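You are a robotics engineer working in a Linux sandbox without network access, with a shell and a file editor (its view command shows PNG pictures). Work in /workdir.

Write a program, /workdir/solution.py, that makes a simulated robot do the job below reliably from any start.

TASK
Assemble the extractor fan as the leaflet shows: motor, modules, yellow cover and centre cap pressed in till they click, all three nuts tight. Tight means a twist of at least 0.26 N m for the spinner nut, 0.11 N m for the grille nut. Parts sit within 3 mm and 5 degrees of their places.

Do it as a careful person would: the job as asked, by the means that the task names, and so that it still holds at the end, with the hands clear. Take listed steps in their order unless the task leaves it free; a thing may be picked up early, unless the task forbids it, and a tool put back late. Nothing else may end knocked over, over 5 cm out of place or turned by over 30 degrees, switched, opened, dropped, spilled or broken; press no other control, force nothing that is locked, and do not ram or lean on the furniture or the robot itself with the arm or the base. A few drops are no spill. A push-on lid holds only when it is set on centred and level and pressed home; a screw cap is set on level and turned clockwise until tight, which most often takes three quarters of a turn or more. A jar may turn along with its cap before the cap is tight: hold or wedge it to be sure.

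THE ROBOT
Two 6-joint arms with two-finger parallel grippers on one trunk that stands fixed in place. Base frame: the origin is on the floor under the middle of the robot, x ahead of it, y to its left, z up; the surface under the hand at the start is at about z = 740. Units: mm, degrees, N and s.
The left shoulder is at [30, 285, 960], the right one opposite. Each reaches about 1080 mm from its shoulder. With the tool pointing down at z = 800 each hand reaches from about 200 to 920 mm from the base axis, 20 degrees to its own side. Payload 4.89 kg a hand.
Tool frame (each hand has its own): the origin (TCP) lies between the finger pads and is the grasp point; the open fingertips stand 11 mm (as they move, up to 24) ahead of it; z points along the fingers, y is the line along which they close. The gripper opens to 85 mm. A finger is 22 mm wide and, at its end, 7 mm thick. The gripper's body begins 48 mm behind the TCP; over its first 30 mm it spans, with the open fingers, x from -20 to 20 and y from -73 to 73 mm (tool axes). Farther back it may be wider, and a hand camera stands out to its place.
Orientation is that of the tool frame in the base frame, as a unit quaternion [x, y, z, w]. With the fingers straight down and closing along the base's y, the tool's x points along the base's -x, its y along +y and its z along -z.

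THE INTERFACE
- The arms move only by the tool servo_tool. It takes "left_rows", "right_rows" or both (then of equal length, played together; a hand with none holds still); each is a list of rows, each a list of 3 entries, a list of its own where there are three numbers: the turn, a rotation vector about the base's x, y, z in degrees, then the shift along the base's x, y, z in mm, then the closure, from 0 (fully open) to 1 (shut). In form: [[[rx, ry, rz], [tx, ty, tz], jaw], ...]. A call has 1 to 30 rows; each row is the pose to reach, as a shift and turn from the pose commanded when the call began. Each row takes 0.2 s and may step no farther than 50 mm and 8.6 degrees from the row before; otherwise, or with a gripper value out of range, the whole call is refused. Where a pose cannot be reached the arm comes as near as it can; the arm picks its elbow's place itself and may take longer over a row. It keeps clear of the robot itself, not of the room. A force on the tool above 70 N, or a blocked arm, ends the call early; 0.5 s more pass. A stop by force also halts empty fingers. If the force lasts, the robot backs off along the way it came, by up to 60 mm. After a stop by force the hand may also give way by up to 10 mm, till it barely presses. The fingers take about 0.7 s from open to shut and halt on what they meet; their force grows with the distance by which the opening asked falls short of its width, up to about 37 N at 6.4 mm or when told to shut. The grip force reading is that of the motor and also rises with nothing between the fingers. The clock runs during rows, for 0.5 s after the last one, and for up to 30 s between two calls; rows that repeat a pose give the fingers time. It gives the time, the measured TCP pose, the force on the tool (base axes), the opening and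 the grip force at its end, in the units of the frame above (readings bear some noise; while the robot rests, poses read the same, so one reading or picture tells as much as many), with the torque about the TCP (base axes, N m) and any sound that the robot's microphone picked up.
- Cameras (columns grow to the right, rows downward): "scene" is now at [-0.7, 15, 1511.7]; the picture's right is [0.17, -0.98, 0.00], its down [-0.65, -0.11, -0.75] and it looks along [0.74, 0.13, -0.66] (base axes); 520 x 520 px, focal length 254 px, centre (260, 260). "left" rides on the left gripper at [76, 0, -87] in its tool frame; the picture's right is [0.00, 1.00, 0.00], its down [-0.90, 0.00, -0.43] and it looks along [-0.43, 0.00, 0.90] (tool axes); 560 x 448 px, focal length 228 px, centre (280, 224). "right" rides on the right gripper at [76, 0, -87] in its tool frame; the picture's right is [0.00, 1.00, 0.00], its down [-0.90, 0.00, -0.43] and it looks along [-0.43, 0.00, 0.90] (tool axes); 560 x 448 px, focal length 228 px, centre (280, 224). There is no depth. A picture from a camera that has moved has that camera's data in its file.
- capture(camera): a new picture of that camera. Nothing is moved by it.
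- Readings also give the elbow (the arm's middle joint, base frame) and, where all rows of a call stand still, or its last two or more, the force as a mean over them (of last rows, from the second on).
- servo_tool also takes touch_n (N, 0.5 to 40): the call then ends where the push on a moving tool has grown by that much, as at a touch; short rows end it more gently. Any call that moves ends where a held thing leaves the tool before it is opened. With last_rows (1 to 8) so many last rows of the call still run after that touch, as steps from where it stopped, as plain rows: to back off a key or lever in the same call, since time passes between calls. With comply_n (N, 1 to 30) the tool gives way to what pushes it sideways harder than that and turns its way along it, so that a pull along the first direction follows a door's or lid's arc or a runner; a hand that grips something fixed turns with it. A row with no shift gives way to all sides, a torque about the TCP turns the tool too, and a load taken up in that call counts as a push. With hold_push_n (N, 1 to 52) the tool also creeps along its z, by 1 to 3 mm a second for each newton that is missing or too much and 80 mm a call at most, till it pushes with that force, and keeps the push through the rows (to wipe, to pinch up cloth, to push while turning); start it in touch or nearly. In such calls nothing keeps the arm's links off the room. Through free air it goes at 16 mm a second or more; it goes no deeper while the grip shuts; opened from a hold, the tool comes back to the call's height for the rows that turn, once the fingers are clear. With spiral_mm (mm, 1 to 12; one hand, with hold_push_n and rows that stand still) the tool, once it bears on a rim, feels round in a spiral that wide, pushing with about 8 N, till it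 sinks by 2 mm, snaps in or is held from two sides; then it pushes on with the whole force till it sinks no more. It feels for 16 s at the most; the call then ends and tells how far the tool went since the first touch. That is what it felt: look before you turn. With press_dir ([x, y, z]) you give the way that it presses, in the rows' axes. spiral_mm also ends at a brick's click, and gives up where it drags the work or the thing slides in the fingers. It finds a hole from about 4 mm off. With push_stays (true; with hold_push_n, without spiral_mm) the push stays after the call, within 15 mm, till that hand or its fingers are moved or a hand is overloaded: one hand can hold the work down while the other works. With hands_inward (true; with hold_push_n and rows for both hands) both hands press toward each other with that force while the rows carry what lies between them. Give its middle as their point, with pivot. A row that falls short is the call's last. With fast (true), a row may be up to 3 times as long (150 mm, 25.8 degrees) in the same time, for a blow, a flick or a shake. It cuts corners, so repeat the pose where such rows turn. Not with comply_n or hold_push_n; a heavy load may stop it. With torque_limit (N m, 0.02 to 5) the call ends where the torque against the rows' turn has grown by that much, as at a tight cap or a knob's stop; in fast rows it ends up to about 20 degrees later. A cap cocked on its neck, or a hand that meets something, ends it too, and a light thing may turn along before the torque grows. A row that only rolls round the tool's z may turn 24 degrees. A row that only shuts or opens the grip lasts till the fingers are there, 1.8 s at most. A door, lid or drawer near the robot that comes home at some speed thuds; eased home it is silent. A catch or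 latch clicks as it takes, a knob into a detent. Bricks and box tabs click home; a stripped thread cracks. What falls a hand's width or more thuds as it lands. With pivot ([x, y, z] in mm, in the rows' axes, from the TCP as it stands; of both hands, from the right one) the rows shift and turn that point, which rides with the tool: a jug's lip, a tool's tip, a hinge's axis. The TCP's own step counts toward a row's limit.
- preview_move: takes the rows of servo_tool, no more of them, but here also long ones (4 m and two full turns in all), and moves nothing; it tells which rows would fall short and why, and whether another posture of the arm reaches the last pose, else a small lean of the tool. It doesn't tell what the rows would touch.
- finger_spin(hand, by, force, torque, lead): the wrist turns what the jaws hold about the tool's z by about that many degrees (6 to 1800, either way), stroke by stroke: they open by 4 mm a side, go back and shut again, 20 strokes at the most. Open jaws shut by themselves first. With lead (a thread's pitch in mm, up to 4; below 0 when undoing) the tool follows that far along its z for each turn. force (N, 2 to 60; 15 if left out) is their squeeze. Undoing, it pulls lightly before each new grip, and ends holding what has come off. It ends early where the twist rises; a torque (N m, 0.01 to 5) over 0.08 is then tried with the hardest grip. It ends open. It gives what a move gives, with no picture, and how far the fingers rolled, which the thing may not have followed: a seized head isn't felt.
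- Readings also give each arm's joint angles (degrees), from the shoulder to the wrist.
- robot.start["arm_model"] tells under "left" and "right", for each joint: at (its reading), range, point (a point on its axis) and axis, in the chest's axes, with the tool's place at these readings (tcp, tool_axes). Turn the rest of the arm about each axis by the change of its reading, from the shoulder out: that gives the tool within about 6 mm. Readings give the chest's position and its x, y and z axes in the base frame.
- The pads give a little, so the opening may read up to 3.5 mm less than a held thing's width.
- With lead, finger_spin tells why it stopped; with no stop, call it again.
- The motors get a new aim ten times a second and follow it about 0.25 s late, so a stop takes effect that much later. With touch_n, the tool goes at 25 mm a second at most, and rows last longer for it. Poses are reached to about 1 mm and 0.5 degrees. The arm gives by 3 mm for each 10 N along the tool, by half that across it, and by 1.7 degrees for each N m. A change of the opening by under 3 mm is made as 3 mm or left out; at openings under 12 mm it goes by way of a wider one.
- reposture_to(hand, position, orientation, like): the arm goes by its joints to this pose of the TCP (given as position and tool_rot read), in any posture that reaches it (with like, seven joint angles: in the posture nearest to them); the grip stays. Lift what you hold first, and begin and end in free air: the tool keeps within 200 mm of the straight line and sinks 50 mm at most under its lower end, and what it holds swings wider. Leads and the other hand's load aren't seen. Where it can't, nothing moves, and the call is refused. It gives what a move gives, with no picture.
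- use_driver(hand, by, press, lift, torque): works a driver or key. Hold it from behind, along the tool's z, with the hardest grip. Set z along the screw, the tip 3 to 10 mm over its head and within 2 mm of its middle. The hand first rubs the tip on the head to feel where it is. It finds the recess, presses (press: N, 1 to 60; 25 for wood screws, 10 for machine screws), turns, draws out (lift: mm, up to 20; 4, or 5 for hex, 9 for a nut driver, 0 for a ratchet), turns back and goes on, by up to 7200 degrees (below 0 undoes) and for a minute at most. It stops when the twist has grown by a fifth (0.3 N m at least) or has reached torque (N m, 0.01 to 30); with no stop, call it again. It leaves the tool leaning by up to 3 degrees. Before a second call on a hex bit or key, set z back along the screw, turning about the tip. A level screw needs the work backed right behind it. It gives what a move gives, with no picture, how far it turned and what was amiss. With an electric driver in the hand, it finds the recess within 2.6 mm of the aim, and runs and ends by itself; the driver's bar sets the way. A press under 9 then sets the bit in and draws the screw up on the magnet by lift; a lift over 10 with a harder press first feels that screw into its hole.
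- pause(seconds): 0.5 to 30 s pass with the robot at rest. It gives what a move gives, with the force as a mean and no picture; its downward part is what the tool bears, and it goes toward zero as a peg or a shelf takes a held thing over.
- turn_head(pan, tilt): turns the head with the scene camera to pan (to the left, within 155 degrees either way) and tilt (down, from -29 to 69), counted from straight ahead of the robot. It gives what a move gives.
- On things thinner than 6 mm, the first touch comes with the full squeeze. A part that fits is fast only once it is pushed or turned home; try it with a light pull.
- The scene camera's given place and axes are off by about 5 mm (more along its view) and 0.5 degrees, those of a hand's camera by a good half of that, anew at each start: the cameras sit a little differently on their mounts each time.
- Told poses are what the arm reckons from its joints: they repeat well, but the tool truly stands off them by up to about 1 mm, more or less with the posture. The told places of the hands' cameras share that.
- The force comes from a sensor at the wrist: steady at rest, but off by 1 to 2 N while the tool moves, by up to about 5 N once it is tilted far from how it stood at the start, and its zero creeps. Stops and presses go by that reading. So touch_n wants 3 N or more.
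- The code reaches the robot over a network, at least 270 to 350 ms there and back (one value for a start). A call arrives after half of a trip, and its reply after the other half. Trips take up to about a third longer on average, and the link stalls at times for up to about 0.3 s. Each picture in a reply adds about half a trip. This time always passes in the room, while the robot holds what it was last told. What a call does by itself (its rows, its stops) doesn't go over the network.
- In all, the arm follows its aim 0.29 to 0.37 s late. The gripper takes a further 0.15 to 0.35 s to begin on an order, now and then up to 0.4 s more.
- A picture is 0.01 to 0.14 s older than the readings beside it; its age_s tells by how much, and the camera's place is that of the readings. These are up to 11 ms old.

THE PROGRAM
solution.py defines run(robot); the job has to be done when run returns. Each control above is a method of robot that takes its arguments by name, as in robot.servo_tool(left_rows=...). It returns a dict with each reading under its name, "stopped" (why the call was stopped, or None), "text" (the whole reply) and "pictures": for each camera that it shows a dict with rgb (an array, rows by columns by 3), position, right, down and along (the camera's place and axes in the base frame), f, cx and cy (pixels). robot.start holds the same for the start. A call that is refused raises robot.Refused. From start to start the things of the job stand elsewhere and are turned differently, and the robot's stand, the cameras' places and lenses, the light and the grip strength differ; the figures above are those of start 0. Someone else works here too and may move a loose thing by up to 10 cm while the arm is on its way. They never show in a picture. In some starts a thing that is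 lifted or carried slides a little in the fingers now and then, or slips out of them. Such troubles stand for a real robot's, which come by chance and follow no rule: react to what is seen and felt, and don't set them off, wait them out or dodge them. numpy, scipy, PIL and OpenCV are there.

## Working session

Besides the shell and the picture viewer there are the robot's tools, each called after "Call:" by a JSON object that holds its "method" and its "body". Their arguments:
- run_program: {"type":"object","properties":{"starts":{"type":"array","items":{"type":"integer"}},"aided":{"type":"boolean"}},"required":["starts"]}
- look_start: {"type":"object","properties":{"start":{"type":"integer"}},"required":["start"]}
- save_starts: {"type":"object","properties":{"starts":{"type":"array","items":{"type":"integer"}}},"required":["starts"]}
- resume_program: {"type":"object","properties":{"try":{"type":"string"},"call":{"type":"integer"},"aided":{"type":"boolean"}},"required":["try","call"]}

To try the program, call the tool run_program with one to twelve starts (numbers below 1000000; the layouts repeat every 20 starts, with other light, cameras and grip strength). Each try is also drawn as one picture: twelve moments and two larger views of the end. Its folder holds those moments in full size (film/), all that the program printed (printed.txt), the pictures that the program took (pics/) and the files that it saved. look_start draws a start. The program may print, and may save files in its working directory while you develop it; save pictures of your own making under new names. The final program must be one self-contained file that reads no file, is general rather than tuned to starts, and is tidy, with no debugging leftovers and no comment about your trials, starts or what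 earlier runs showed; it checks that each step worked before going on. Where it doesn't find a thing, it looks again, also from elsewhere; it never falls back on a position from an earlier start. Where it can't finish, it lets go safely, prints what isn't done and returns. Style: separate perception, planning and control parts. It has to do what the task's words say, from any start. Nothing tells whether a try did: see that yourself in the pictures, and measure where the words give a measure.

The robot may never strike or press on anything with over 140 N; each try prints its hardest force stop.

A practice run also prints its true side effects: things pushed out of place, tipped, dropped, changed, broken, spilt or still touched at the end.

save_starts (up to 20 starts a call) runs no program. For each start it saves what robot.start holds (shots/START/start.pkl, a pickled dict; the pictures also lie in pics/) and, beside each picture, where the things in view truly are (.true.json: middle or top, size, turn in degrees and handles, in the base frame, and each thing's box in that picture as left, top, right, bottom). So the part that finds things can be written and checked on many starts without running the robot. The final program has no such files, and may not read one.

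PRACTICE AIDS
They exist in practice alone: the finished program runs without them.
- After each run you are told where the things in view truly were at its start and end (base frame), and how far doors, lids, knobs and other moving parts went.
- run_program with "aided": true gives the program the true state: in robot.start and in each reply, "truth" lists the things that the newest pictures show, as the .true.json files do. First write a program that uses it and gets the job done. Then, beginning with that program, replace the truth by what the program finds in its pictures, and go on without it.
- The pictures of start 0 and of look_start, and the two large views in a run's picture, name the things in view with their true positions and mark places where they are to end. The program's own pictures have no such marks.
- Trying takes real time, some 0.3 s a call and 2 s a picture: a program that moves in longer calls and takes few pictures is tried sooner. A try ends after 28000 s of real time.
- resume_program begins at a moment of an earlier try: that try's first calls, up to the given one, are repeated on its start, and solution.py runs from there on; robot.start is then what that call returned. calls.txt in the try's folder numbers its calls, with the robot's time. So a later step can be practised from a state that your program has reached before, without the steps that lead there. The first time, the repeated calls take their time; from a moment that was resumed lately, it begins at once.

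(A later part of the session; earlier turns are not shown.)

```bash
cd /workdir; cat src/d_plan.py
```

```text
# ======================================================================================
# Planning
# ======================================================================================

CLEAR = TABLE + 180.0               # an empty hand at this height passes over the whole fan
CARRY = STUD_TOP + 24.0             # and so does a part with its underside at this height
SURVEY = TABLE + 235.0
REST = (430.0, 430.0, TABLE + 250.0)
# Where to look for parts: how far beyond the housing, how far to the hand's own side, and the yaw.
VIEWPOINTS = ((45, 330, 0), (-40, 330, 30), (70, 210, -30), (70, 450, 30), (-170, 250, 0),
              (-170, 0, 0), (-170, 450, 0), (30, 0, 0))
TIPPING_PITCH = -20.0               # the hand takes a fallen part like this, then pitches up by 90
ATTEMPTS = 5


class GiveUp(Exception):
    """The job can't be finished."""


def place_of(step, housing):
    return housing[:2] + turned(step.place, housing[3])


def tool_pose(hold, xy, z, yaw):
    """The pose of the hand that puts the underside of what it holds at xy and z."""
    return np.array([*(xy - turned(hold, yaw)), z - hold[2], yaw])


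def finger_room(part, pose, yaw, others, housing):
    """The least distance between the open gripper and anything that stands high enough."""
    half, tips = part.width / 2 + 8.0, pose[2] + part.grip
    outline = [(x, side * (half + y), tips + z) for side in (-1, 1) for x, y, z in (
        (-11, 0, 0), (11, 0, 0), (-11, 8, 0), (11, 8, 0), (-13, 20, 36), (13, 20, 36),
        (-20, 45, 55), (20, 45, 55))] + [(-100, 0, tips + 85)]
    bodies = [(other.pose, other.part.size, other.part.ways) for other in others]
    bodies.append((housing, (220, 200, 124), 2))
    room = 99.0
    for x, y, z in outline:
        point = pose[:2] + turned((x, y), yaw)
        for at, size, angular in bodies:
            if z < at[2] + size[2] + 3.0:
                local = np.abs(turned(point - at[:2], -at[3]))
                room = min(room, max(local - np.array(size[:2]) / 2) if angular
                           else np.hypot(*local) - size[0] / 2)
    return room


def fitting_yaws(arm, step, housing, turn):
    """(cost, yaw) for each yaw of the hand that fits a part held turned by 'turn'."""
    place, part = place_of(step, housing), step.part
    middle, outward = arm.middle_yaw(place), place - housing[:2]
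    best_view = math.degrees(math.atan2(outward[1], outward[0])) if any(step.place) else middle
    ways = part.ways or 24
    options = []
    for k in range(ways):
        yaw = arm.wrist_yaw(place, housing[3] - turn + 360.0 * k / ways)
        if yaw is not None:
            other_way_round = 400.0 if part.ways and k else 0.0
            view = 0.0 if part.ways and not any(step.place) else abs(wrap(yaw - best_view))
            options.append((view + 0.2 * abs(yaw - middle) + other_way_round, yaw))
    return options


def grasp_yaw(arm, sighting, others, housing, step=None):
    """The yaw for taking a part: room for the fingers first, then a good way of fitting it."""
    part, pose = sighting.part, sighting.pose
    if part.sides:
        yaws = [pose[3] + 360.0 * k / part.sides for k in range(part.sides)]
    elif part.ways:
        yaws = [pose[3] + 90.0 * k for k in range(4)]
    else:
        yaws = np.arange(-120.0, 121.0, 15.0)
    options = []
    for yaw in yaws:
        yaw = arm.wrist_yaw(pose, yaw)
        if yaw is None:
            continue
        cost = 0.5 * abs(yaw) + 100.0 * max(0.0, 8.0 - finger_room(part, pose, yaw, others, housing))
        if step is not None and part.ways:
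            cost += min(fitting_yaws(arm, step, housing, pose[3] - yaw))[0]
        options.append((cost, yaw))
    return min(options)[1]


def tipping_poses(arm, part, pose, front, height):
    """Where the hand takes a part in order to tip it forward, and where it sets it down.

    The fingertips have to stay off the table both times. The hand ends lying to its own side.
    """
    pitch, lead = math.radians(TIPPING_PITCH), tip_lead(part.width)
    ahead = min(front - 12.0, 0.0) + lead * math.sin(pitch)
    up = max(5.5 - height / 2, -6.0) + lead * math.cos(pitch)
    yaw = 90.0 * arm.sign
    return (np.array([*(pose[:2] + turned((ahead, 0.0), pose[3])), pose[2] + height / 2 + up, pose[3]]),
            np.array([*(pose[:2] + turned((up, 0.0), yaw)), pose[2] + front - ahead, yaw]))


class Job:
    def __init__(self, robot):
        self.left, self.right = Arm(robot, "left"), Arm(robot, "right")
        self.eyes = Eyes()
        self.housing = None
        self.sightings = []
        self.fitted = []
        self.calibrated = set()
        self.taken_from = None
        self.handover = None

    def run(self):
        try:
            self.find_housing()
            for step in STEPS:
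                self.carry_out(step)
                self.fitted.append(step)
            print("The fan is assembled.")
        except (GiveUp, Setback) as reason:
            names = ", ".join(step.part.name for step in STEPS[len(self.fitted):])
            print(f"Stopped: {reason}. Not done: {names}.")
        for arm in (self.left, self.right):
            self.recover(arm)
            self.rest(arm)

    def carry_out(self, step):
        for _ in range(ATTEMPTS):
            try:
                arm, hold = self.fetch(step)
                self.insert(arm, step, hold)
                self.secure(arm, step)
                return
            except Setback as reason:
                print(f"Trying the {step.part.name} again: {reason}.")
                for arm in (self.left, self.right):
                    self.recover(arm)
        raise GiveUp(f"the {step.part.name} could not be fitted")

    # ---- sharing the work between the hands

    def rest(self, arm):
        pose = np.array([REST[0], REST[1] * arm.sign, REST[2], 0.0])
        if np.abs(arm.aim - pose).max() > 10.0:
            arm.go(pose, CLEAR, FULL_OPENING)

    def engage(self, arm):
        """Gets the other hand out of the way and makes sure that this one's camera is known."""
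        other = self.left if arm is self.right else self.right
        if other.aim[1] * other.sign < 330.0 or apart(other.aim, self.housing) < 350.0:
            self.rest(other)
        if arm.side not in self.calibrated:
            self.calibrate(arm)
        return arm

    def hand_for(self, *spots):
        """The hand that reaches all the spots most easily, or None."""
        able = [arm for arm in (self.left, self.right)
                if all(arm.reaches(spot, CLEAR - 30.0) for spot in spots)]
        return min(able, key=lambda arm: sum(apart(spot, arm.axis) for spot in spots), default=None)

    def recover(self, arm):
        """Puts back what the hand holds and takes the hand up."""
        try:
            if arm.held is not None:
                self.put_down(arm, *self.taken_from)
            if arm.aim[2] < CLEAR - 5.0:
                arm.rise(CLEAR)
        except Setback:
            arm.release(min(arm.gap + 12.0, FULL_OPENING))

    # ---- looking

    def look(self, arm):
        return self.eyes.view(arm.side, arm.picture(), arm.pose, arm.rotation, arm.gap)

    def look_from(self, arm, xy, z=SURVEY, yaw=0.0):
        arm.go((*xy[:2], z, yaw), CLEAR, FULL_OPENING)
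        return self.look(arm)

    def find_housing(self):
        for arm in (self.right, self.left):
            for x, y in ((670, -30), (540, -100), (700, -160), (640, 150)):
                self.rest(self.left if arm is self.right else self.right)
                view = self.look_from(arm, (x, y * arm.sign), SURVEY + 15.0)
                housing = self.eyes.housing(view, self.fitted, self.housing, sure=False)
                if housing is not None:
                    self.housing = housing
                    return
        raise GiveUp("the housing was not found")

    def calibrate(self, arm):
        """Looks at the housing from all round the hand's axis, to learn how the camera sits."""
        spot = arm.within_reach(self.housing, SURVEY)
        middle = arm.middle_yaw(spot)
        views = [self.look_from(arm, spot, z, middle + yaw)
                 for z, yaw in ((CLEAR, 115.0), (CLEAR, -115.0), (CLEAR, 0.0), (SURVEY, 0.0))]
        housing = self.eyes.calibrate(views, self.housing, self.fitted)
        if housing is None:
            self.find_housing()
            raise Setback("the housing was not where it had been seen")
        self.housing = housing
        self.calibrated.add(arm.side)

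    def wanted(self):
        return {step.part for step in STEPS[len(self.fitted):]}

    def note(self, sighting):
        """Keeps the newest sighting of a part at a spot, and the likeliest sightings first."""
        self.sightings = [other for other in self.sightings if other.part is not sighting.part
                          or apart(other.pose, sighting.pose) > 15.0] + [sighting]
        self.sightings.sort(key=lambda other: -other.score)

    def forget(self, spot, part=None):
        """Drops the sightings at the spot: those of one part, or all."""
        self.sightings = [other for other in self.sightings if part not in (None, other.part)
                          or apart(other.pose, spot) > 15.0]

    def search(self, part):
        """Yields where the part has been seen, and looks over the table when that runs out.

        A doubtful sighting has to wait till the first few looks have brought nothing better.
        """
        arms = (self.left, self.right) if part in (SCREEN, GRILLE) else (self.right, self.left)
        tour, looks = [(arm, viewpoint) for arm in arms for viewpoint in VIEWPOINTS], 0
        for _ in range(40):
            sighting = next((one for one in self.sightings if one.part is part), None)
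            if sighting is not None and (sighting.score > 0.58 or looks >= 3):
                yield sighting
            elif looks < len(tour):
                arm, (ahead, aside, yaw) = tour[looks]
                looks += 1
                self.engage(arm)
                view = self.look_from(arm, self.housing[:2] + (ahead, aside * arm.sign), yaw=yaw)
                for sighting in self.eyes.survey(view, self.wanted(), self.housing):
                    self.note(sighting)

    # ---- taking and putting down

    def fetch(self, step):
        """Takes the part in a hand that reaches its place, by way of the other hand if need be."""
        for sighting in self.search(step.part):
            place = place_of(step, self.housing)
            if self.hand_for(place) is None:
                raise GiveUp(f"the place of the {step.part.name} is out of reach")
            direct = self.hand_for(sighting.pose, place)
            arm = direct or self.hand_for(sighting.pose)
            if arm is None:
                self.forget(sighting.pose)
                continue
            self.engage(arm)
            spot = None if direct else self.handover_spot(arm)
            if step.part is GRILLE:
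                self.see_housing(self.look_from(arm, self.housing, CLEAR + 20.0))
            hold = self.take(arm, sighting, step if direct else None)
            if hold is not None and direct:
                return arm, hold
            if hold is not None:
                self.put_down(arm, hold, np.array([*spot, TABLE, arm.aim[3] + hold[3]]))
        raise GiveUp(f"the {step.part.name} was not found")

    def handover_spot(self, arm):
        """A bare spot of the table in front of the housing that both hands reach."""
        if self.handover is None:
            spots = [np.array([self.housing[0] - back, y]) for back in (250, 300) for y in (0, -60, 60)]
            spots = [spot for spot in spots
                     if self.left.reaches(spot, SURVEY) and self.right.reaches(spot, SURVEY)]
            view = self.look_from(arm, (self.housing[0] - 230, 0.0))
            self.handover = next((spot for spot in spots if self.eyes.bare(view, spot, 50.0)), None)
        if self.handover is None:
            raise GiveUp("there is no room to pass a part from hand to hand")
        return self.handover

    def approach(self, arm, sighting, step):
        """Hovers over the part till a look shows it right below. Returns that sighting, or None."""
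        part = sighting.part
        opening = part.width + 16.0
        for _ in range(4):
            others = [other for other in self.sightings if apart(other.pose, sighting.pose) > 15.0]
            yaw = grasp_yaw(arm, sighting, others, self.housing, step)
            z = sighting.pose[2] + part.size[2] + 24.0 + tip_lead(opening)
            low = apart(arm.aim, sighting.pose) < 20.0
            arm.go((*sighting.pose[:2], z, yaw), z if low else CLEAR, opening)
            seen = self.eyes.part(self.look(arm), part, sighting.pose, self.wanted(), self.housing)
            self.forget(sighting.pose, part)
            if seen is None:
                return None
            self.note(seen)
            if part.ways:
                seen.pose[3] = sighting.pose[3] + wrap(seen.pose[3] - sighting.pose[3], 360.0 / part.ways)
            turn = seen.pose[3] - sighting.pose[3] if part.ways else 0.0
            if apart(seen.pose, sighting.pose) < 7.0 and abs(turn) < 10.0:
                return seen, np.array([*seen.pose[:2], z, yaw + turn])
            if not arm.reaches(seen.pose, CLEAR - 30.0):
                return None
            sighting = seen
        return None

    def take(self, arm, sighting, step=None):
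        """Takes the part. Returns the hold, which is its pose in the hand, or None if it is gone."""
        part, found = sighting.part, self.approach(arm, sighting, step)
        if found is None:
            return None
        pose, over = found[0].pose, found[1]
        grip_z = pose[2] + part.grip + tip_lead(part.width)
        arm.lower(grip_z, over=over, touch=5.0, step=5.0)
        if arm.pose[2] > grip_z + 2.5:
            raise Setback("the fingers came down on something")
        arm.shut()
        along, turn = turned(pose - arm.pose, -arm.pose[3])[0], wrap(pose[3] - arm.pose[3])
        hold = np.array([along, 0.0, pose[2] - arm.pose[2], 90.0 * round(turn / 90) if part.sides else turn])
        seen = self.eyes.hold(self.look(arm), part, hold, axis=0) if arm.grips(part.width) else None
        if seen is None or abs(seen[0] - hold[0]) > 1.8 or abs(seen[3] - hold[3]) > 2.5:
            arm.release(part.width + 16.0)
            raise Setback("the fingers did not close on its middle")
        arm.held = part
        self.forget(pose)
        self.taken_from = hold, pose
        return hold

    def put_down(self, arm, hold, pose):
        part = arm.held
        yaw = arm.wrist_yaw(pose, pose[3] - hold[3]) or 0.0
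        above = tool_pose(hold, pose[:2], pose[2] + 35.0, yaw)
        arm.go(above, CARRY - hold[2])
        arm.lower(above[2] - 38.0)
        arm.release(part.width + 14.0)
        arm.rise(CLEAR)
        sighting = Sighting(part, np.array([*pose[:3], yaw + hold[3]]), 1.0)
        self.note(sighting)
        return sighting

    # ---- setting up what has fallen over

    def tip(self, arm, part, pose, front, height):
        """Tips a part onto the side that lies 'front' ahead of its middle. Returns its new pose."""
        grasp, landing = tipping_poses(arm, part, pose, front, height)
        swing = TABLE + 85.0
        arm.go((*grasp[:2], swing, grasp[3]), swing, part.width + 14.0)
        arm.tilt(TIPPING_PITCH)
        arm.lower(grasp[2], over=(*grasp[:2], swing, grasp[3]), touch=5.0, step=5.0)
        arm.shut()
        if arm.grips(part.width):
            arm.held = part
            arm.go((*landing[:2], swing, landing[3]), swing)
            arm.tilt(TIPPING_PITCH + 90.0)
            arm.lower(landing[2] - 1.0, touch=3.0, step=4.0, gentle=8.0)
        arm.release(part.width + 14.0)
        arm.rise(swing)
        arm.tilt(0.0)
        return np.array([*pose[:3], landing[3]])

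    # ---- fitting

    def see_housing(self, view):
        housing = self.eyes.housing(view, self.fitted, self.housing)
        if housing is None:
            raise Setback("the housing could not be made out")
        self.housing = housing

    def see_hold(self, view, part, hold):
        """The hold, put right if the view shows that the part has slid in the fingers."""
        seen = self.eyes.hold(view, part, hold)
        return hold if seen is None else np.where(np.abs(seen - hold) > 1.5, seen, hold)

    def line_up(self, arm, step, hold, z, near=5.0):
        """Holds the part over its place with its underside at z, till a look bears that out.

        Returns the hold as now seen and the pose of the hand that is right for it.
        """
        def pose_for():
            yaw = min(fitting_yaws(arm, step, self.housing, hold[3]))[1]
            if not step.part.ways and apart(arm.aim, place_of(step, self.housing)) < 10.0:
                yaw = arm.aim[3]
            return tool_pose(hold, place_of(step, self.housing), z, yaw)

        for _ in range(4):
            pose = pose_for()
            if not arm.reaches(pose, pose[2] - 60.0):
                raise Setback("its place is out of this hand's reach")
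            close = apart(arm.aim, pose) < 5.0 and abs(arm.aim[3] - pose[3]) < 5.0
            arm.go(pose, pose[2] if close else CARRY - hold[2])
            view = self.look(arm)
            hold = self.see_hold(view, step.part, hold)
            if step.part is not GRILLE:
                self.see_housing(view.without([bulk(step.part, shifted(arm.pose, hold, arm.pose[3]))]))
            pose = pose_for()
            if apart(pose, arm.aim) < near and abs(pose[3] - arm.aim[3]) < 5.0:
                return hold, pose
        raise Setback("it could not be lined up with its place")

    def insert(self, arm, step, hold):
        """Lowers the part into its place, until it rests there."""
        hover, rest = TABLE + step.entry + 14.0, TABLE + step.seat + step.proud
        if hover < CARRY - 25.0:
            hold, _ = self.line_up(arm, step, hold, CARRY, near=20.0)
        for attempt in range(3):
            hold, pose = self.line_up(arm, step, hold, hover)
            arm.clicked = False
            arm.lower(rest - hold[2] - 4.0, over=(*pose[:2], arm.aim[2], pose[3]), step=3.0, gentle=12.0)
            if arm.pose[2] + hold[2] > rest + 1.5:
                arm.sink(rest - hold[2] - 4.0)
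            if arm.pose[2] + hold[2] > rest + 1.5:
                arm.push(7.0)
            if arm.pose[2] + hold[2] > rest + 2.5:
                hold = self.see_hold(self.look(arm), step.part, hold)
            if arm.pose[2] + hold[2] > rest + 2.5 and attempt > 0:
                arm.push(9.0, spiral_mm=3.0)
            if arm.pose[2] + hold[2] <= rest + 2.5:
                return
            arm.rise(hover - hold[2])
        raise Setback("it did not go into its place")

    def secure(self, arm, step):
        if step.twist:
            self.screw(arm, step)
        elif step.press:
            self.press(arm, step)
        if arm.held is not None:
            arm.release(step.part.width + 10.0)
        arm.rise(max(CLEAR, arm.aim[2] + 40.0))

    def press(self, arm, step):
        """Presses the part home with the shut fingertips; on the motor they are there already."""
        part = step.part
        top = TABLE + step.seat + part.size[2]
        if part is not MOTOR:
            arm.release(part.width + 9.0)
            arm.rise(top + 10.0 + tip_lead(0.0))
            arm.shut()
            arm.lower(top - 2.0 + tip_lead(0.0), touch=3.0, step=2.0)
        for newtons in (step.press, step.press + 10.0):
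            arm.push(newtons, rows=6)
            if arm.clicked if step.clicks else arm.tips < top + 2.0:
                return
        raise Setback("it did not click home")

    def screw(self, arm, step):
        """Runs the nut down clockwise in long strokes, then tightens it slowly by the twist."""
        part = step.part
        xy, middle = arm.aim[:2].copy(), arm.middle_yaw(arm.aim)
        seat_z = TABLE + step.seat + part.grip + tip_lead(part.width)
        goal = min(step.twist + 0.08, 0.30)
        total, slow = 0.0, False

        def regrip(yaw):
            down = min(PITCH * total / 360.0, step.proud)
            arm.regrip((*xy, seat_z + step.proud - down, yaw), part.width + 9.0)
            if not arm.grips(part.width):
                arm.held = None
                raise Setback("it came off its thread")

        while total < 12 * 360.0:
            room = arm.aim[3] - (middle - WRIST_RANGE)
            if slow:
                got, stopped = arm.roll(-min(room, 116.0), 4.0, sink=1.5, torque_limit=goal)
            else:
                got, stopped = arm.roll(-room, 24.0, sink=PITCH * room / 360.0, torque_limit=0.1)
            total += got
            if slow and stopped:
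                break
            slow = stopped or abs(arm.twist) > 0.07
            regrip(arm.aim[3] if slow and room - got > 120.0 else middle + WRIST_RANGE)
        else:
            raise GiveUp(f"the {part.name} did not tighten")
        if total < 3.5 * 360.0:
            raise GiveUp(f"the {part.name} jammed on its thread")
        regrip(max(arm.aim[3], middle - WRIST_RANGE + 100.0))
        arm.roll(-30.0, 2.0, sink=1.5, torque_limit=goal)
        arm.roll(-25.0 if part is SPINNER else -6.0, 3.0, sink=0.5)


def run(robot):
    Job(robot).run()
```

```bash
cd /workdir; cat dev/tip.py; cat dev/aid.py; cat tools/lg.sh; cat tools/ed.py; cat tools/pv.py; cat tools/vm.py
```

```text
def run(robot):
    job=Dev.job=Job(Spy(robot)); rng=np.random.default_rng(int(robot.start['right_position'][0]*10))
    job.find_housing(); arm=job.engage(job.right)
    v=job.look_from(arm,job.housing[:2]+(45,-330)); T=v.truth
    todo=[Sighting(part,tpose(tr(NAMES[part.name],T)[0],part),1.) for part in (CAP,NUT,SPINNER,CAPACITOR,COVER,SENSOR,TIMER,MOTOR) if tr(NAMES[part.name],T)]
    job.sightings=list(todo); spot=job.handover_spot(arm); print('SPOT',spot)
    def state(part):
        t=min(tr(NAMES[part.name]),key=lambda t:apart(t['centre'],spot)); return t
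    for s in todo[::1 if rng.random()<.5 else -1]:
        part=s.part
        try:
            hold=job.take(arm,s)
            if hold is None: print('TIP skip',part.name); arm.rise(CLEAR); continue
            home=job.taken_from[1]
            pose=job.put_down(arm,hold,np.array([*spot,TABLE,0. if part.ways else arm.aim[3]+hold[3]])).pose; pose[3]=-90
            L,W,H=(part.size[1],part.size[0],part.size[2]); grip=replace(part,width=W); res=[]
            seq=[(L/2,H),(H/2,L)]*2 if part is not MOTOR else [(20,33),(16.4,40)]
            if part is NUT: seq=[(11.6,13.4),(4.9,23.3),(11.6,13.4),(8.5,23.3)]
            for k,(front,height) in enumerate(seq):
                if part is MOTOR and k: pose[3]=90
                pose=job.tip(arm,grip,pose,front,height)
                for y in (90,0,-90):
                    arm.go((*pose[:2],TABLE+(76 if part is MOTOR and k else 2*front)+24+tip_lead(W+16),y),TABLE+80,W+16.); v=job.look(arm)
                    d=pickle.load(open(v.name+'.pkl','rb')); d['lie']=(part.name,k+1); pickle.dump(d,open(v.name+'.pkl','wb'))
                t=state(part); res.append((t['tilt'],np.round(t['centre'][:2]-pose[:2]).tolist()))
                if t['tilt']!=[90,180,90,0][k if part is not MOTOR else 3*k]: break
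                if part is not MOTOR: pose[:2]=t['centre'][:2]
            print('TIP',part.name,res)
            if t['tilt']==0:
                hold=job.take(arm,Sighting(part,tpose(t,part),1.)); job.put_down(arm,hold,home)
            else: spot=spot+(0,90); arm.rise(CLEAR)
        except Setback as e:
            print('TIP setback',part.name,e); arm.held=None; arm.release(60.); arm.rise(CLEAR); arm.tilt(0.); spot=spot+(0,90)
    arm.rise(CLEAR)
# ---- dev: truth-backed perception and logging
import pickle, time
NAMES={'motor':'fan motor','impeller':'fan impeller','spinner nut':'spinner nut','humidity sensor':'humidity sensor','timer':'timer module','capacitor':'motor capacitor','terminal cover':'terminal cover','insect screen':'insect screen','grille':'front grille','grille nut':'grille nut','centre cap':'centre cap'}
STD=('t:','left_','right_','chest','head pan','left joints','right joints','truth','pictures')
_print=print
LOG=open('log.txt','w',buffering=1)
def print(*a):
    _print(*a,file=LOG)
    if a and not str(a[0]).startswith(('  ','STEP')): _print(*a)
class Dev: truth=[]; n=0; t=0; job=None; rows=[]
def tr(name,truth=None): return [t for t in (Dev.truth if truth is None else truth) if t['name']==name]
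def tpose(t,part=None):
    yaw=t['yaw']
    if part is not None and part.ways: yaw=-90+wrap(yaw+90,360/part.ways)
    return np.array([*t['centre'][:2],t['foot_top_z'][0],yaw],float)
class Spy:
    def __init__(s,robot): s.r=robot; s.start=robot.start; s.Refused=robot.Refused
    def __getattr__(s,name):
        f=getattr(s.r,name)
        def call(**k):
            rep=f(**k); Dev.n+=1; Dev.t=rep.get('t',Dev.t); Dev.truth=rep.get('truth') or []
            if name!='capture':
                side='left' if 'left_rows' in k or k.get('hand')=='left' else 'right'
                ex=[l[:60]+'..'+l[-25:] if len(l)>90 else l for l in rep['text'].split('\n') if not l.startswith(STD)]
                o={a:round(b,2) for a,b in k.items() if not a.endswith('rows') and a!='hand'}
                arm=getattr(Dev.job,side); x=Rotation.from_quat(rep[side+'_tool_rot']).apply([-1,0,0])
                step=STEPS[min(len(Dev.job.fitted),len(STEPS)-1)]
                p=rep[side+'_position']
                T=sorted(tr(NAMES[step.part.name]),key=lambda t:apart(t['centre'],p))[:1]+tr('fan housing')
                print(f"  #{Dev.n} t={rep['t']} {side[0]} n={len(k.get(side+'_rows',[]))} p={p} y={math.degrees(math.atan2(x[1],x[0])):.0f} F={rep[side+'_ft_force']} Tz={rep[side+'_ft_torque'][2]} g={rep[side+'_finger_gap']}/{rep[side+'_finger_force']:.0f}",o or '',ex or '','|',*[f"{t['name'][-4:]}{[int(v) for v in (*t['centre'][:2],t['foot_top_z'][0],t['yaw'],t['tilt'])]}" for t in T])
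            return rep
        return call
_look=Job.look
def look(self,arm):
    P=arm.picture(); step=STEPS[min(len(self.fitted),len(STEPS)-1)]
    name=f"v{Dev.n:03d}"
    pickle.dump(dict(pic=P,side=arm.side,pose=arm.pose,q=arm.rotation.as_quat(),gap=arm.gap,truth=Dev.truth,fitted=len(self.fitted),held=arm.held and arm.held.name,t=Dev.t,mount=self.eyes.mounts.get(arm.side) if arm.side in self.calibrated else None),open(name+'.pkl','wb'))
    v=self.eyes.view(arm.side,P,arm.pose,arm.rotation,arm.gap); v.truth=Dev.truth; v.name=name
    print(f"  #{Dev.n} look {arm.side} {step.part.name}")
    return v
Job.look=look
_carry=Job.carry_out
def carry_out(self,step):
    print(f"STEP {step.part.name} t={Dev.t} call {Dev.n}"); _carry(self,step)
Job.carry_out=carry_out
def _near(name,p,truth):
    T=sorted(tr(name,truth),key=lambda t:apart(t['centre'],p))
    return (np.array([*T[0]['centre'][:2],T[0]['foot_top_z'][0],T[0]['yaw']],float),T[0]['tilt']) if T else (None,None)
def _fmt(a): return None if a is None else np.round(a,1).tolist()
def _wrapm(name,show):
    f=getattr(Eyes,name)
    def g(self,view,*a,**k):
        t0=time.process_time(); r=f(self,view,*a,**k)
        try: print(f"  EYES {name} {time.process_time()-t0:.1f}s",show(self,view,r,*a,**k))
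        except Exception as e: print('  EYES logfail',name,repr(e))
        return r
    setattr(Eyes,name,g)
def _sh(self,view,r,fitted,*a,**k):
    if r is None: return None
    t,_=_near('fan housing',r,view.truth); m=match(view,fan_model(fitted),r)
    return _fmt(r),'err',None if t is None else _fmt([*(r-t)[:2],wrap((r-t)[3])]),round(float(m.score),2)
def _sp(self,view,r,part,*a,**k):
    if r is None: return None
    t,tilt=_near(NAMES[part.name],r.pose,view.truth)
    return _fmt(r.pose),'err',None if t is None else _fmt([*(r.pose-t)[:3],wrap((r.pose-t)[3],360/part.ways) if part.ways else 0]),round(float(r.score),2)
def _sho(self,view,r,part,hold,axis=2):
    t,tilt=_near(NAMES[part.name],view.hand,view.truth)
    return 'axis',axis,'hold',_fmt(hold),'seen-hold',None if r is None else _fmt(r-hold),'true-hold',None if t is None else _fmt([*(np.array([*turned(t-view.hand,-view.hand[3]),t[2]-view.hand[2]])-hold[:3]),tilt])
_wrapm('housing',_sh); _wrapm('part',_sp); _wrapm('hold',_sho)
_wrapm('survey',lambda self,view,r,*a:[(s.part.name[-5:],*np.round(s.pose).astype(int).tolist(),round(float(s.score),2)) for s in r])
_wrapm('calibrate',lambda self,views,r,*a:(_fmt(r),_fmt(self.mounts[views[0].side][0])))
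_wrapm('bare',lambda self,view,r,*a:r)
def run(robot):
    Dev.job=Job(Spy(robot)); Dev.job.run()
    print('END t',Dev.t,'cpu',round(time.process_time()))
#!/bin/bash
# lg.sh rundir from to
awk -v a=$2 -v b=$3 '{ if (match($0,/^  #[0-9]+/)) n=substr($0,4,RLENGTH-3)+0; if(n>=a&&n<=b) print}' /workdir/runs/$1/log.txt | sed -E -e "s/\['stopped in row ([0-9]+) \((left|right) hand\): the force on the tool[^]]*\]/TOUCH\1/" -e "s/\['stopped in row ([0-9]+) \((left|right) hand\): the torque[^]]*\]/TORQ\1/" -e "s/, /,/g" -e "s/  +/ /g" -e "s/'//g" -e "s/ t=[0-9.]+//" | cut -c1-${4:-210}
def sub(path,pairs):
    s=open(path).read()
    for a,b in pairs:
        assert s.count(a)==1,(path,a,s.count(a))
        s=s.replace(a,b)
    open(path,'w').write(s)
def between(path,a,b,new):
    s=open(path).read(); i=s.index(a); j=s.index(b,i) if b else len(s); open(path,'w').write(s[:i]+new+s[j:])
A,B,C,P='src/a_kit.py','src/b_see.py','src/c_control.py','src/d_plan.py'
import sys,time; sys.path.insert(0,'/workdir/tools')
from data import *
from PIL import Image
exec(open('/workdir/src/a_kit.py').read()); exec(compile(open('/workdir/src/b_see.py').read(),'b_see','exec'))
NAMES={'motor':'fan motor','impeller':'fan impeller','spinner nut':'spinner nut','humidity sensor':'humidity sensor','timer':'timer module','capacitor':'motor capacitor','terminal cover':'terminal cover','insect screen':'insect screen','grille':'front grille','grille nut':'grille nut','centre cap':'centre cap'}
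PARTS={s.part.name:s.part for s in STEPS}
np.set_printoptions(suppress=True,precision=2,linewidth=170)
def told_mount(d):
    P=d['pic']; r=Rotation.from_quat(d['q'])
    return r.inv().apply(np.array(P['position'])-d['pose'][:3]),r.inv()*Rotation.from_matrix(np.array([P['right'],P['down'],P['along']]).T)
def mkview(d,mount=None):
    v=View(d['side'],d['pic'],d['pose'],Rotation.from_quat(d['q']),d['gap'],told_mount(d) if mount is None else mount); v.d=d; return v
def tposes(d,name): return [np.array([*t['centre'][:2],t['foot_top_z'][0],t['yaw']],float) for t in d['truth'] if t['name']==NAMES.get(name,name)]
def overlay(v,items,scale=3,half=None,at=None,gamma=.75):
    im=(255*(v.d['pic']['rgb']/255.)**gamma).astype(np.uint8); im[v.clear==0]//=2
    im=cv2.resize(im,None,fx=scale,fy=scale,interpolation=cv2.INTER_CUBIC)
    for model,pose in items:
        m=match(v,model,pose)
        if m is None: continue
        uv=v.project(placed(m.points,pose)); e=np.abs(((uv-m.targets)*m.normals).sum(1))
        for u,s,e in zip(uv,m.strengths,e):
            cv2.circle(im,tuple(np.round(((u+.5)*scale-.5)*16).astype(int)),16,(255,0,255) if s>.5 and e<.7 else (0,255,255),-1,cv2.LINE_AA,4)
    if half:
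        c=(v.project(np.array([at[:3]]))[0]*scale).astype(int) if at is not None else np.array([280,230])*scale
        h=int(half*scale); im=np.pad(im,((h,h),(h,h),(0,0))); c=np.clip(c,0,np.array([560,448])*scale).astype(int); im=im[c[1]:c[1]+2*h,c[0]:c[0]+2*h]
    return np.ascontiguousarray(im)
def label(im,t): cv2.putText(im,t,(3,13),0,.45,(255,0,0),1,cv2.LINE_AA); return im
def sheet(ims,cols,out='/workdir/tmp/a.png'):
    ims=list(ims)
    while len(ims)%cols: ims.append(np.zeros_like(ims[0]))
    Image.fromarray(np.vstack([np.hstack(ims[i:i+cols]) for i in range(0,len(ims),cols)])).save(out)

import os,itertools
def runof(d): return d['f'].split('/')[-2]
MOUNTS={}
for f in glob.glob('/workdir/tmp/mounts*.pkl'): MOUNTS.update(pickle.load(open(f,'rb')))
def cview(d): return mkview(d,d.get("mount") or MOUNTS.get((runof(d),d["side"])))
def inhand(e,v): return np.array([*turned(e[:2],-v.hand[3]),e[2],wrap(e[3])])
import sys,pickle,numpy as np,cv2
from PIL import Image
# vm.py out cols scale crop(x0,y0,x1,y1 or -) files
out,cols,s,crop=sys.argv[1],int(sys.argv[2]),float(sys.argv[3]),sys.argv[4]
ims=[]
for f in sys.argv[5:]:
    d=pickle.load(open(f,'rb')); im=d['pic']['rgb']
    if crop!='-':
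        x0,y0,x1,y1=map(int,crop.split(',')); im=im[y0:y1,x0:x1]
    im=cv2.resize(im,None,fx=s,fy=s,interpolation=cv2.INTER_CUBIC if s>1 else cv2.INTER_AREA)
    cv2.putText(im,f"{f.split('/')[-1][:-4]} {d['side'][0]} f{d['fitted']} {d['held'] or ''} z{d['pose'][2]:.0f}",(3,12),0,.42,(255,0,255),1,cv2.LINE_AA)
    ims.append(im)
while len(ims)%cols: ims.append(np.zeros_like(ims[0]))
Image.fromarray(np.vstack([np.hstack(ims[i:i+cols]) for i in range(0,len(ims),cols)])).save(out)
```

```bash
cd /workdir; for r in 025_start47 025_start56 025_start41 025_start48; do echo == $r; grep -n -E "^(TIP|SPOT)" runs/$r/log.txt; done; ls runs/025_start47 | head -5; ls runs/025_start47/*.pkl | wc -l
```

```text
== 025_start47
19:SPOT [393.49607517   0.        ]
44:TIP motor [(0, [-87.0, -4.0])]
132:TIP timer [(90, [-0.0, 1.0]), (180, [-1.0, 0.0]), (90, [0.0, 1.0]), (0, [1.0, 0.0])]
219:TIP humidity sensor [(90, [-0.0, 1.0]), (180, [0.0, 0.0]), (90, [0.0, 2.0]), (0, [0.0, 1.0])]
307:TIP terminal cover [(90, [-0.0, 0.0]), (180, [0.0, 1.0]), (90, [0.0, 0.0]), (0, [0.0, 0.0])]
394:TIP capacitor [(90, [-0.0, 0.0]), (180, [0.0, -1.0]), (90, [0.0, 0.0]), (0, [0.0, 0.0])]
481:TIP spinner nut [(90, [2.0, 0.0]), (180, [0.0, 0.0]), (90, [-1.0, -1.0]), (0, [0.0, 1.0])]
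== 025_start56
19:SPOT [525.47766655   0.        ]
63:TIP motor [(90, [1.0, -20.0]), (0, [1.0, 1.0])]
== 025_start41
19:SPOT [419.05301258   0.        ]
27:TIP setback centre cap the fingers came down on something
58:TIP grille nut [(180, [-93.0, 75.0])]
87:TIP spinner nut [(0, [-8.0, 114.0])]
96:TIP setback spinner nut the spinner nut slipped out of the fingers
117:TIP setback capacitor the right hand did not get where it was sent
== 025_start48
19:SPOT [267.19035982   0.        ]
calls.txt
film
film.png
log.txt
pics
102
```

```bash
cd /workdir; tools/lg.sh 025_start47 12 36 230; echo; tail -22 runs/025_start47/log.txt | cut -c1-230; cat runs/025_start47/printed.txt | tail -8
```

```text
 #12 r n=9 p=[688.4,-377.4,975.2] y=-0 F=[-0.1,-0.1,0.3] Tz=0.01 g=85.3/0 | otor[736,-447,744,-92,0] sing[643,-47,740,14,0]
 #13 look right motor
 #14 r n=12 p=[413.2,0.2,974.8] y=0 F=[0.0,-0.2,0.3] Tz=0.01 g=85.3/0 | otor[736,-447,744,-92,0] sing[643,-47,740,14,0]
 #15 look right motor
 EYES bare 0.0s True
SPOT [393.49607517 0. ]
 #16 r n=16 p=[736.3,-447.2,868.3] y=0 F=[0.2,0.0,0.1] Tz=0.02 g=22.4/0 | otor[736,-447,744,-92,0] sing[643,-47,740,14,0]
 #17 look right motor
 EYES part 1.2s ([736.8,-447.1,744.0,1.0],err,[0.8,-0.1,0.0,0.0],0.66)
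 #18 r n=14 p=[736.7,-447.2,804.2] y=0 F=[0.0,-0.2,0.3] Tz=0.02 g=22.4/0 {touch_n: 5.0} | otor[736,-447,744,-92,0] sing[643,-47,740,14,0]
 #19 r n=1 p=[736.7,-447.2,804.1] y=0 F=[0.0,-0.2,0.1] Tz=0.02 g=6.1/36 | otor[736,-447,744,-92,0] sing[643,-47,740,14,0]
 #20 look right motor
 EYES hold 0.3s (axis,0,hold,[0.1,0.0,-60.1,0.9],seen-hold,[-0.0,0.0,0.0,0.0],true-hold,[-0.8,0.2,0.0,0.0])
 #21 r n=20 p=[393.0,0.6,835.5] y=0 F=[0.6,0.1,-1.5] Tz=0.0 g=6.1/36 | otor[393,0,775,-92,0] sing[643,-47,740,14,0]
 #22 r n=10 p=[393.8,0.1,800.3] y=0 F=[-0.5,-0.5,-0.1] Tz=0.01 g=6.1/37 {touch_n: 4.0} TOUCH10 | otor[393,0,740,-92,0] sing[643,-47,740,14,0]
 #23 r n=3 p=[393.7,0.1,800.6] y=0 F=[-0.1,-0.4,-0.1] Tz=0.01 g=20.1/0 | otor[393,0,740,-92,0] sing[643,-47,740,14,0]
 #24 r n=3 p=[393.5,-0.1,920.5] y=0 F=[-0.1,-0.2,-0.2] Tz=0.0 g=20.1/0 | otor[393,0,740,-92,0] sing[643,-47,740,14,0]
 #25 r n=12 p=[393.4,7.9,825.2] y=-90 F=[0.1,0.0,0.3] Tz=0.02 g=54.1/0 | otor[306,-4,740,-91,0] sing[643,-47,740,14,0]
 #26 r n=4 p=[393.7,8.0,825.6] y=-90 F=[0.8,-0.6,-0.3] Tz=-0.03 g=54.1/0 | otor[306,-4,740,-91,0] sing[643,-47,740,14,0]
 #27 r n=12 p=[393.7,7.5,772.8] y=-90 F=[0.6,-0.3,-0.2] Tz=-0.01 g=54.1/0 {touch_n: 5.0} | otor[306,-4,740,-91,0] sing[643,-47,740,14,0]
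 #28 r n=1 p=[393.7,7.6,772.6] y=-90 F=[0.7,-0.2,-0.1] Tz=-0.02 g=0.0/22 | otor[306,-4,740,-91,0] sing[643,-47,740,14,0]
 #29 r n=3 p=[393.7,7.6,772.6] y=-90 F=[0.8,-0.2,0.0] Tz=-0.02 g=54.1/0 | otor[306,-4,740,-91,0] sing[643,-47,740,14,0]
 #30 r n=2 p=[393.5,7.6,825.6] y=-90 F=[1.0,-0.2,-0.9] Tz=-0.06 g=54.4/0 | otor[306,-4,740,-91,0] sing[643,-47,740,14,0]
 #31 r n=4 p=[393.8,7.6,826.2] y=-90 F=[0.1,0.0,0.1] Tz=0.0 g=54.1/0 | otor[306,-4,740,-91,0] sing[643,-47,740,14,0]
 #32 r n=23 p=[393.5,-0.1,824.0] y=90 F=[-0.2,0.4,0.0] Tz=0.0 g=57.1/0 | otor[306,-4,740,-91,0] sing[643,-47,740,14,0]
 #33 look right motor
 #34 r n=12 p=[393.4,-0.1,823.9] y=-0 F=[-0.5,-0.1,-0.2] Tz=0.01 g=57.1/0 | otor[306,-4,740,-91,0] sing[643,-47,740,14,0]
 #35 look right motor
 #36 r n=12 p=[393.5,-0.2,824.5] y=-90 F=[-0.1,0.1,0.1] Tz=0.02 g=57.1/0 | otor[306,-4,740,-91,0] sing[643,-47,740,14,0]

  #478 t=1228.5 r n=24 p=[393.7, 0.1, 811.1] y=90 F=[0.4, -0.5, 0.2] Tz=0.0 g=40.5/0   | otor[736, -447, 744, -91, 0] sing[643, -47, 740, 14, 0]
  #479 look right motor
  #480 t=1232.6 r n=13 p=[393.4, 0.1, 810.4] y=-0 F=[0.6, 0.0, -0.1] Tz=0.01 g=40.5/0   | otor[736, -447, 744, -91, 0] sing[643, -47, 740, 14, 0]
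  #481 look right motor
  #482 t=1236.7 r n=13 p=[393.4, 0.1, 810.9] y=-90 F=[0.7, -0.2, -0.2] Tz=0.01 g=40.5/0   | otor[736, -447, 744, -91, 0] sing[643, -47, 740, 14, 0]
  #483 look right motor
  #484 t=1239.2 r n=2 p=[393.3, 15.6, 825.4] y=-90 F=[0.3, -0.5, -0.5] Tz=0.01 g=37.1/0   | otor[736, -447, 744, -91, 0] sing[643, -47, 740, 14, 0]
  #485 t=1241.0 r n=4 p=[393.5, 15.2, 825.9] y=-90 F=[1.0, -0.6, -1.0] Tz=-0.05 g=37.1/0   | otor[736, -447, 744, -91, 0] sing[643, -47, 740, 14, 0]
  #486 t=1244.6 r n=13 p=[393.0, 15.4, 769.1] y=-90 F=[1.0, -0.4, -0.5] Tz=-0.04 g=37.1/0 {'touch_n': 5.0}  | otor[736, -447, 744, -91, 0] sing[643, -47, 740, 14, 0]
  #487 t=1246.4 r n=1 p=[393.0, 15.4, 769.0] y=-90 F=[1.1, 0.0, -0.3] Tz=-0.04 g=23.1/38   | otor[736, -447, 744, -91, 0] sing[643, -47, 740, 14, 0]
  #488 t=1248.0 r n=3 p=[393.1, -16.7, 825.6] y=-90 F=[1.5, -0.4, -1.3] Tz=-0.07 g=23.1/38   | otor[736, -447, 744, -91, 0] sing[643, -47, 740, 14, 0]
  #489 t=1251.8 r n=13 p=[393.1, -17.2, 825.0] y=-90 F=[0.5, -1.4, 0.6] Tz=0.05 g=23.1/38   | otor[736, -447, 744, -91, 0] sing[643, -47, 740, 14, 0]
  #490 t=1256.7 r n=19 p=[392.8, -16.6, 761.3] y=-90 F=[0.5, -1.3, 0.6] Tz=0.05 g=23.1/38 {'touch_n': 3.0} ['stopped in row 19 (right hand): the force on the tool change..far along as the tool got'] | otor[736, -447, 744, -91, 0] 
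  #491 t=1258.5 r n=3 p=[392.9, -16.9, 762.1] y=-90 F=[0.7, -1.1, 0.4] Tz=0.06 g=37.1/0   |
  #492 t=1259.9 r n=2 p=[392.4, -17.2, 826.2] y=-90 F=[0.5, -1.1, 0.0] Tz=0.05 g=37.1/0   |
  #493 t=1262.9 r n=10 p=[392.9, -17.4, 826.6] y=-90 F=[-0.2, -0.6, -0.4] Tz=-0.01 g=37.1/0   |
  #494 t=1268.7 r n=24 p=[393.3, 0.0, 797.3] y=90 F=[0.6, -0.1, -0.3] Tz=0.01 g=40.1/0   |
  #495 look right motor
  #496 t=1272.7 r n=13 p=[393.0, -0.4, 797.0] y=0 F=[0.3, -0.1, 0.3] Tz=0.03 g=40.1/0   |
  #497 look right motor
  #498 t=1276.8 r n=13 p=[393.2, 0.3, 797.3] y=-90 F=[0.5, -0.2, -0.2] Tz=0.01 g=40.1/0   |
  #499 look right motor
  File "<frozen runpy>", line 88, in _run_code
  File "solution.py", line 1497, in run
    t=state(part); res.append((t['tilt'],np.round(t['centre'][:2]-pose[:2]).tolist()))
  File "solution.py", line 1480, in state
    t=min(tr(NAMES[part.name]),key=lambda t:apart(t['centre'],spot)); return t
ValueError: min() iterable argument is empty
```

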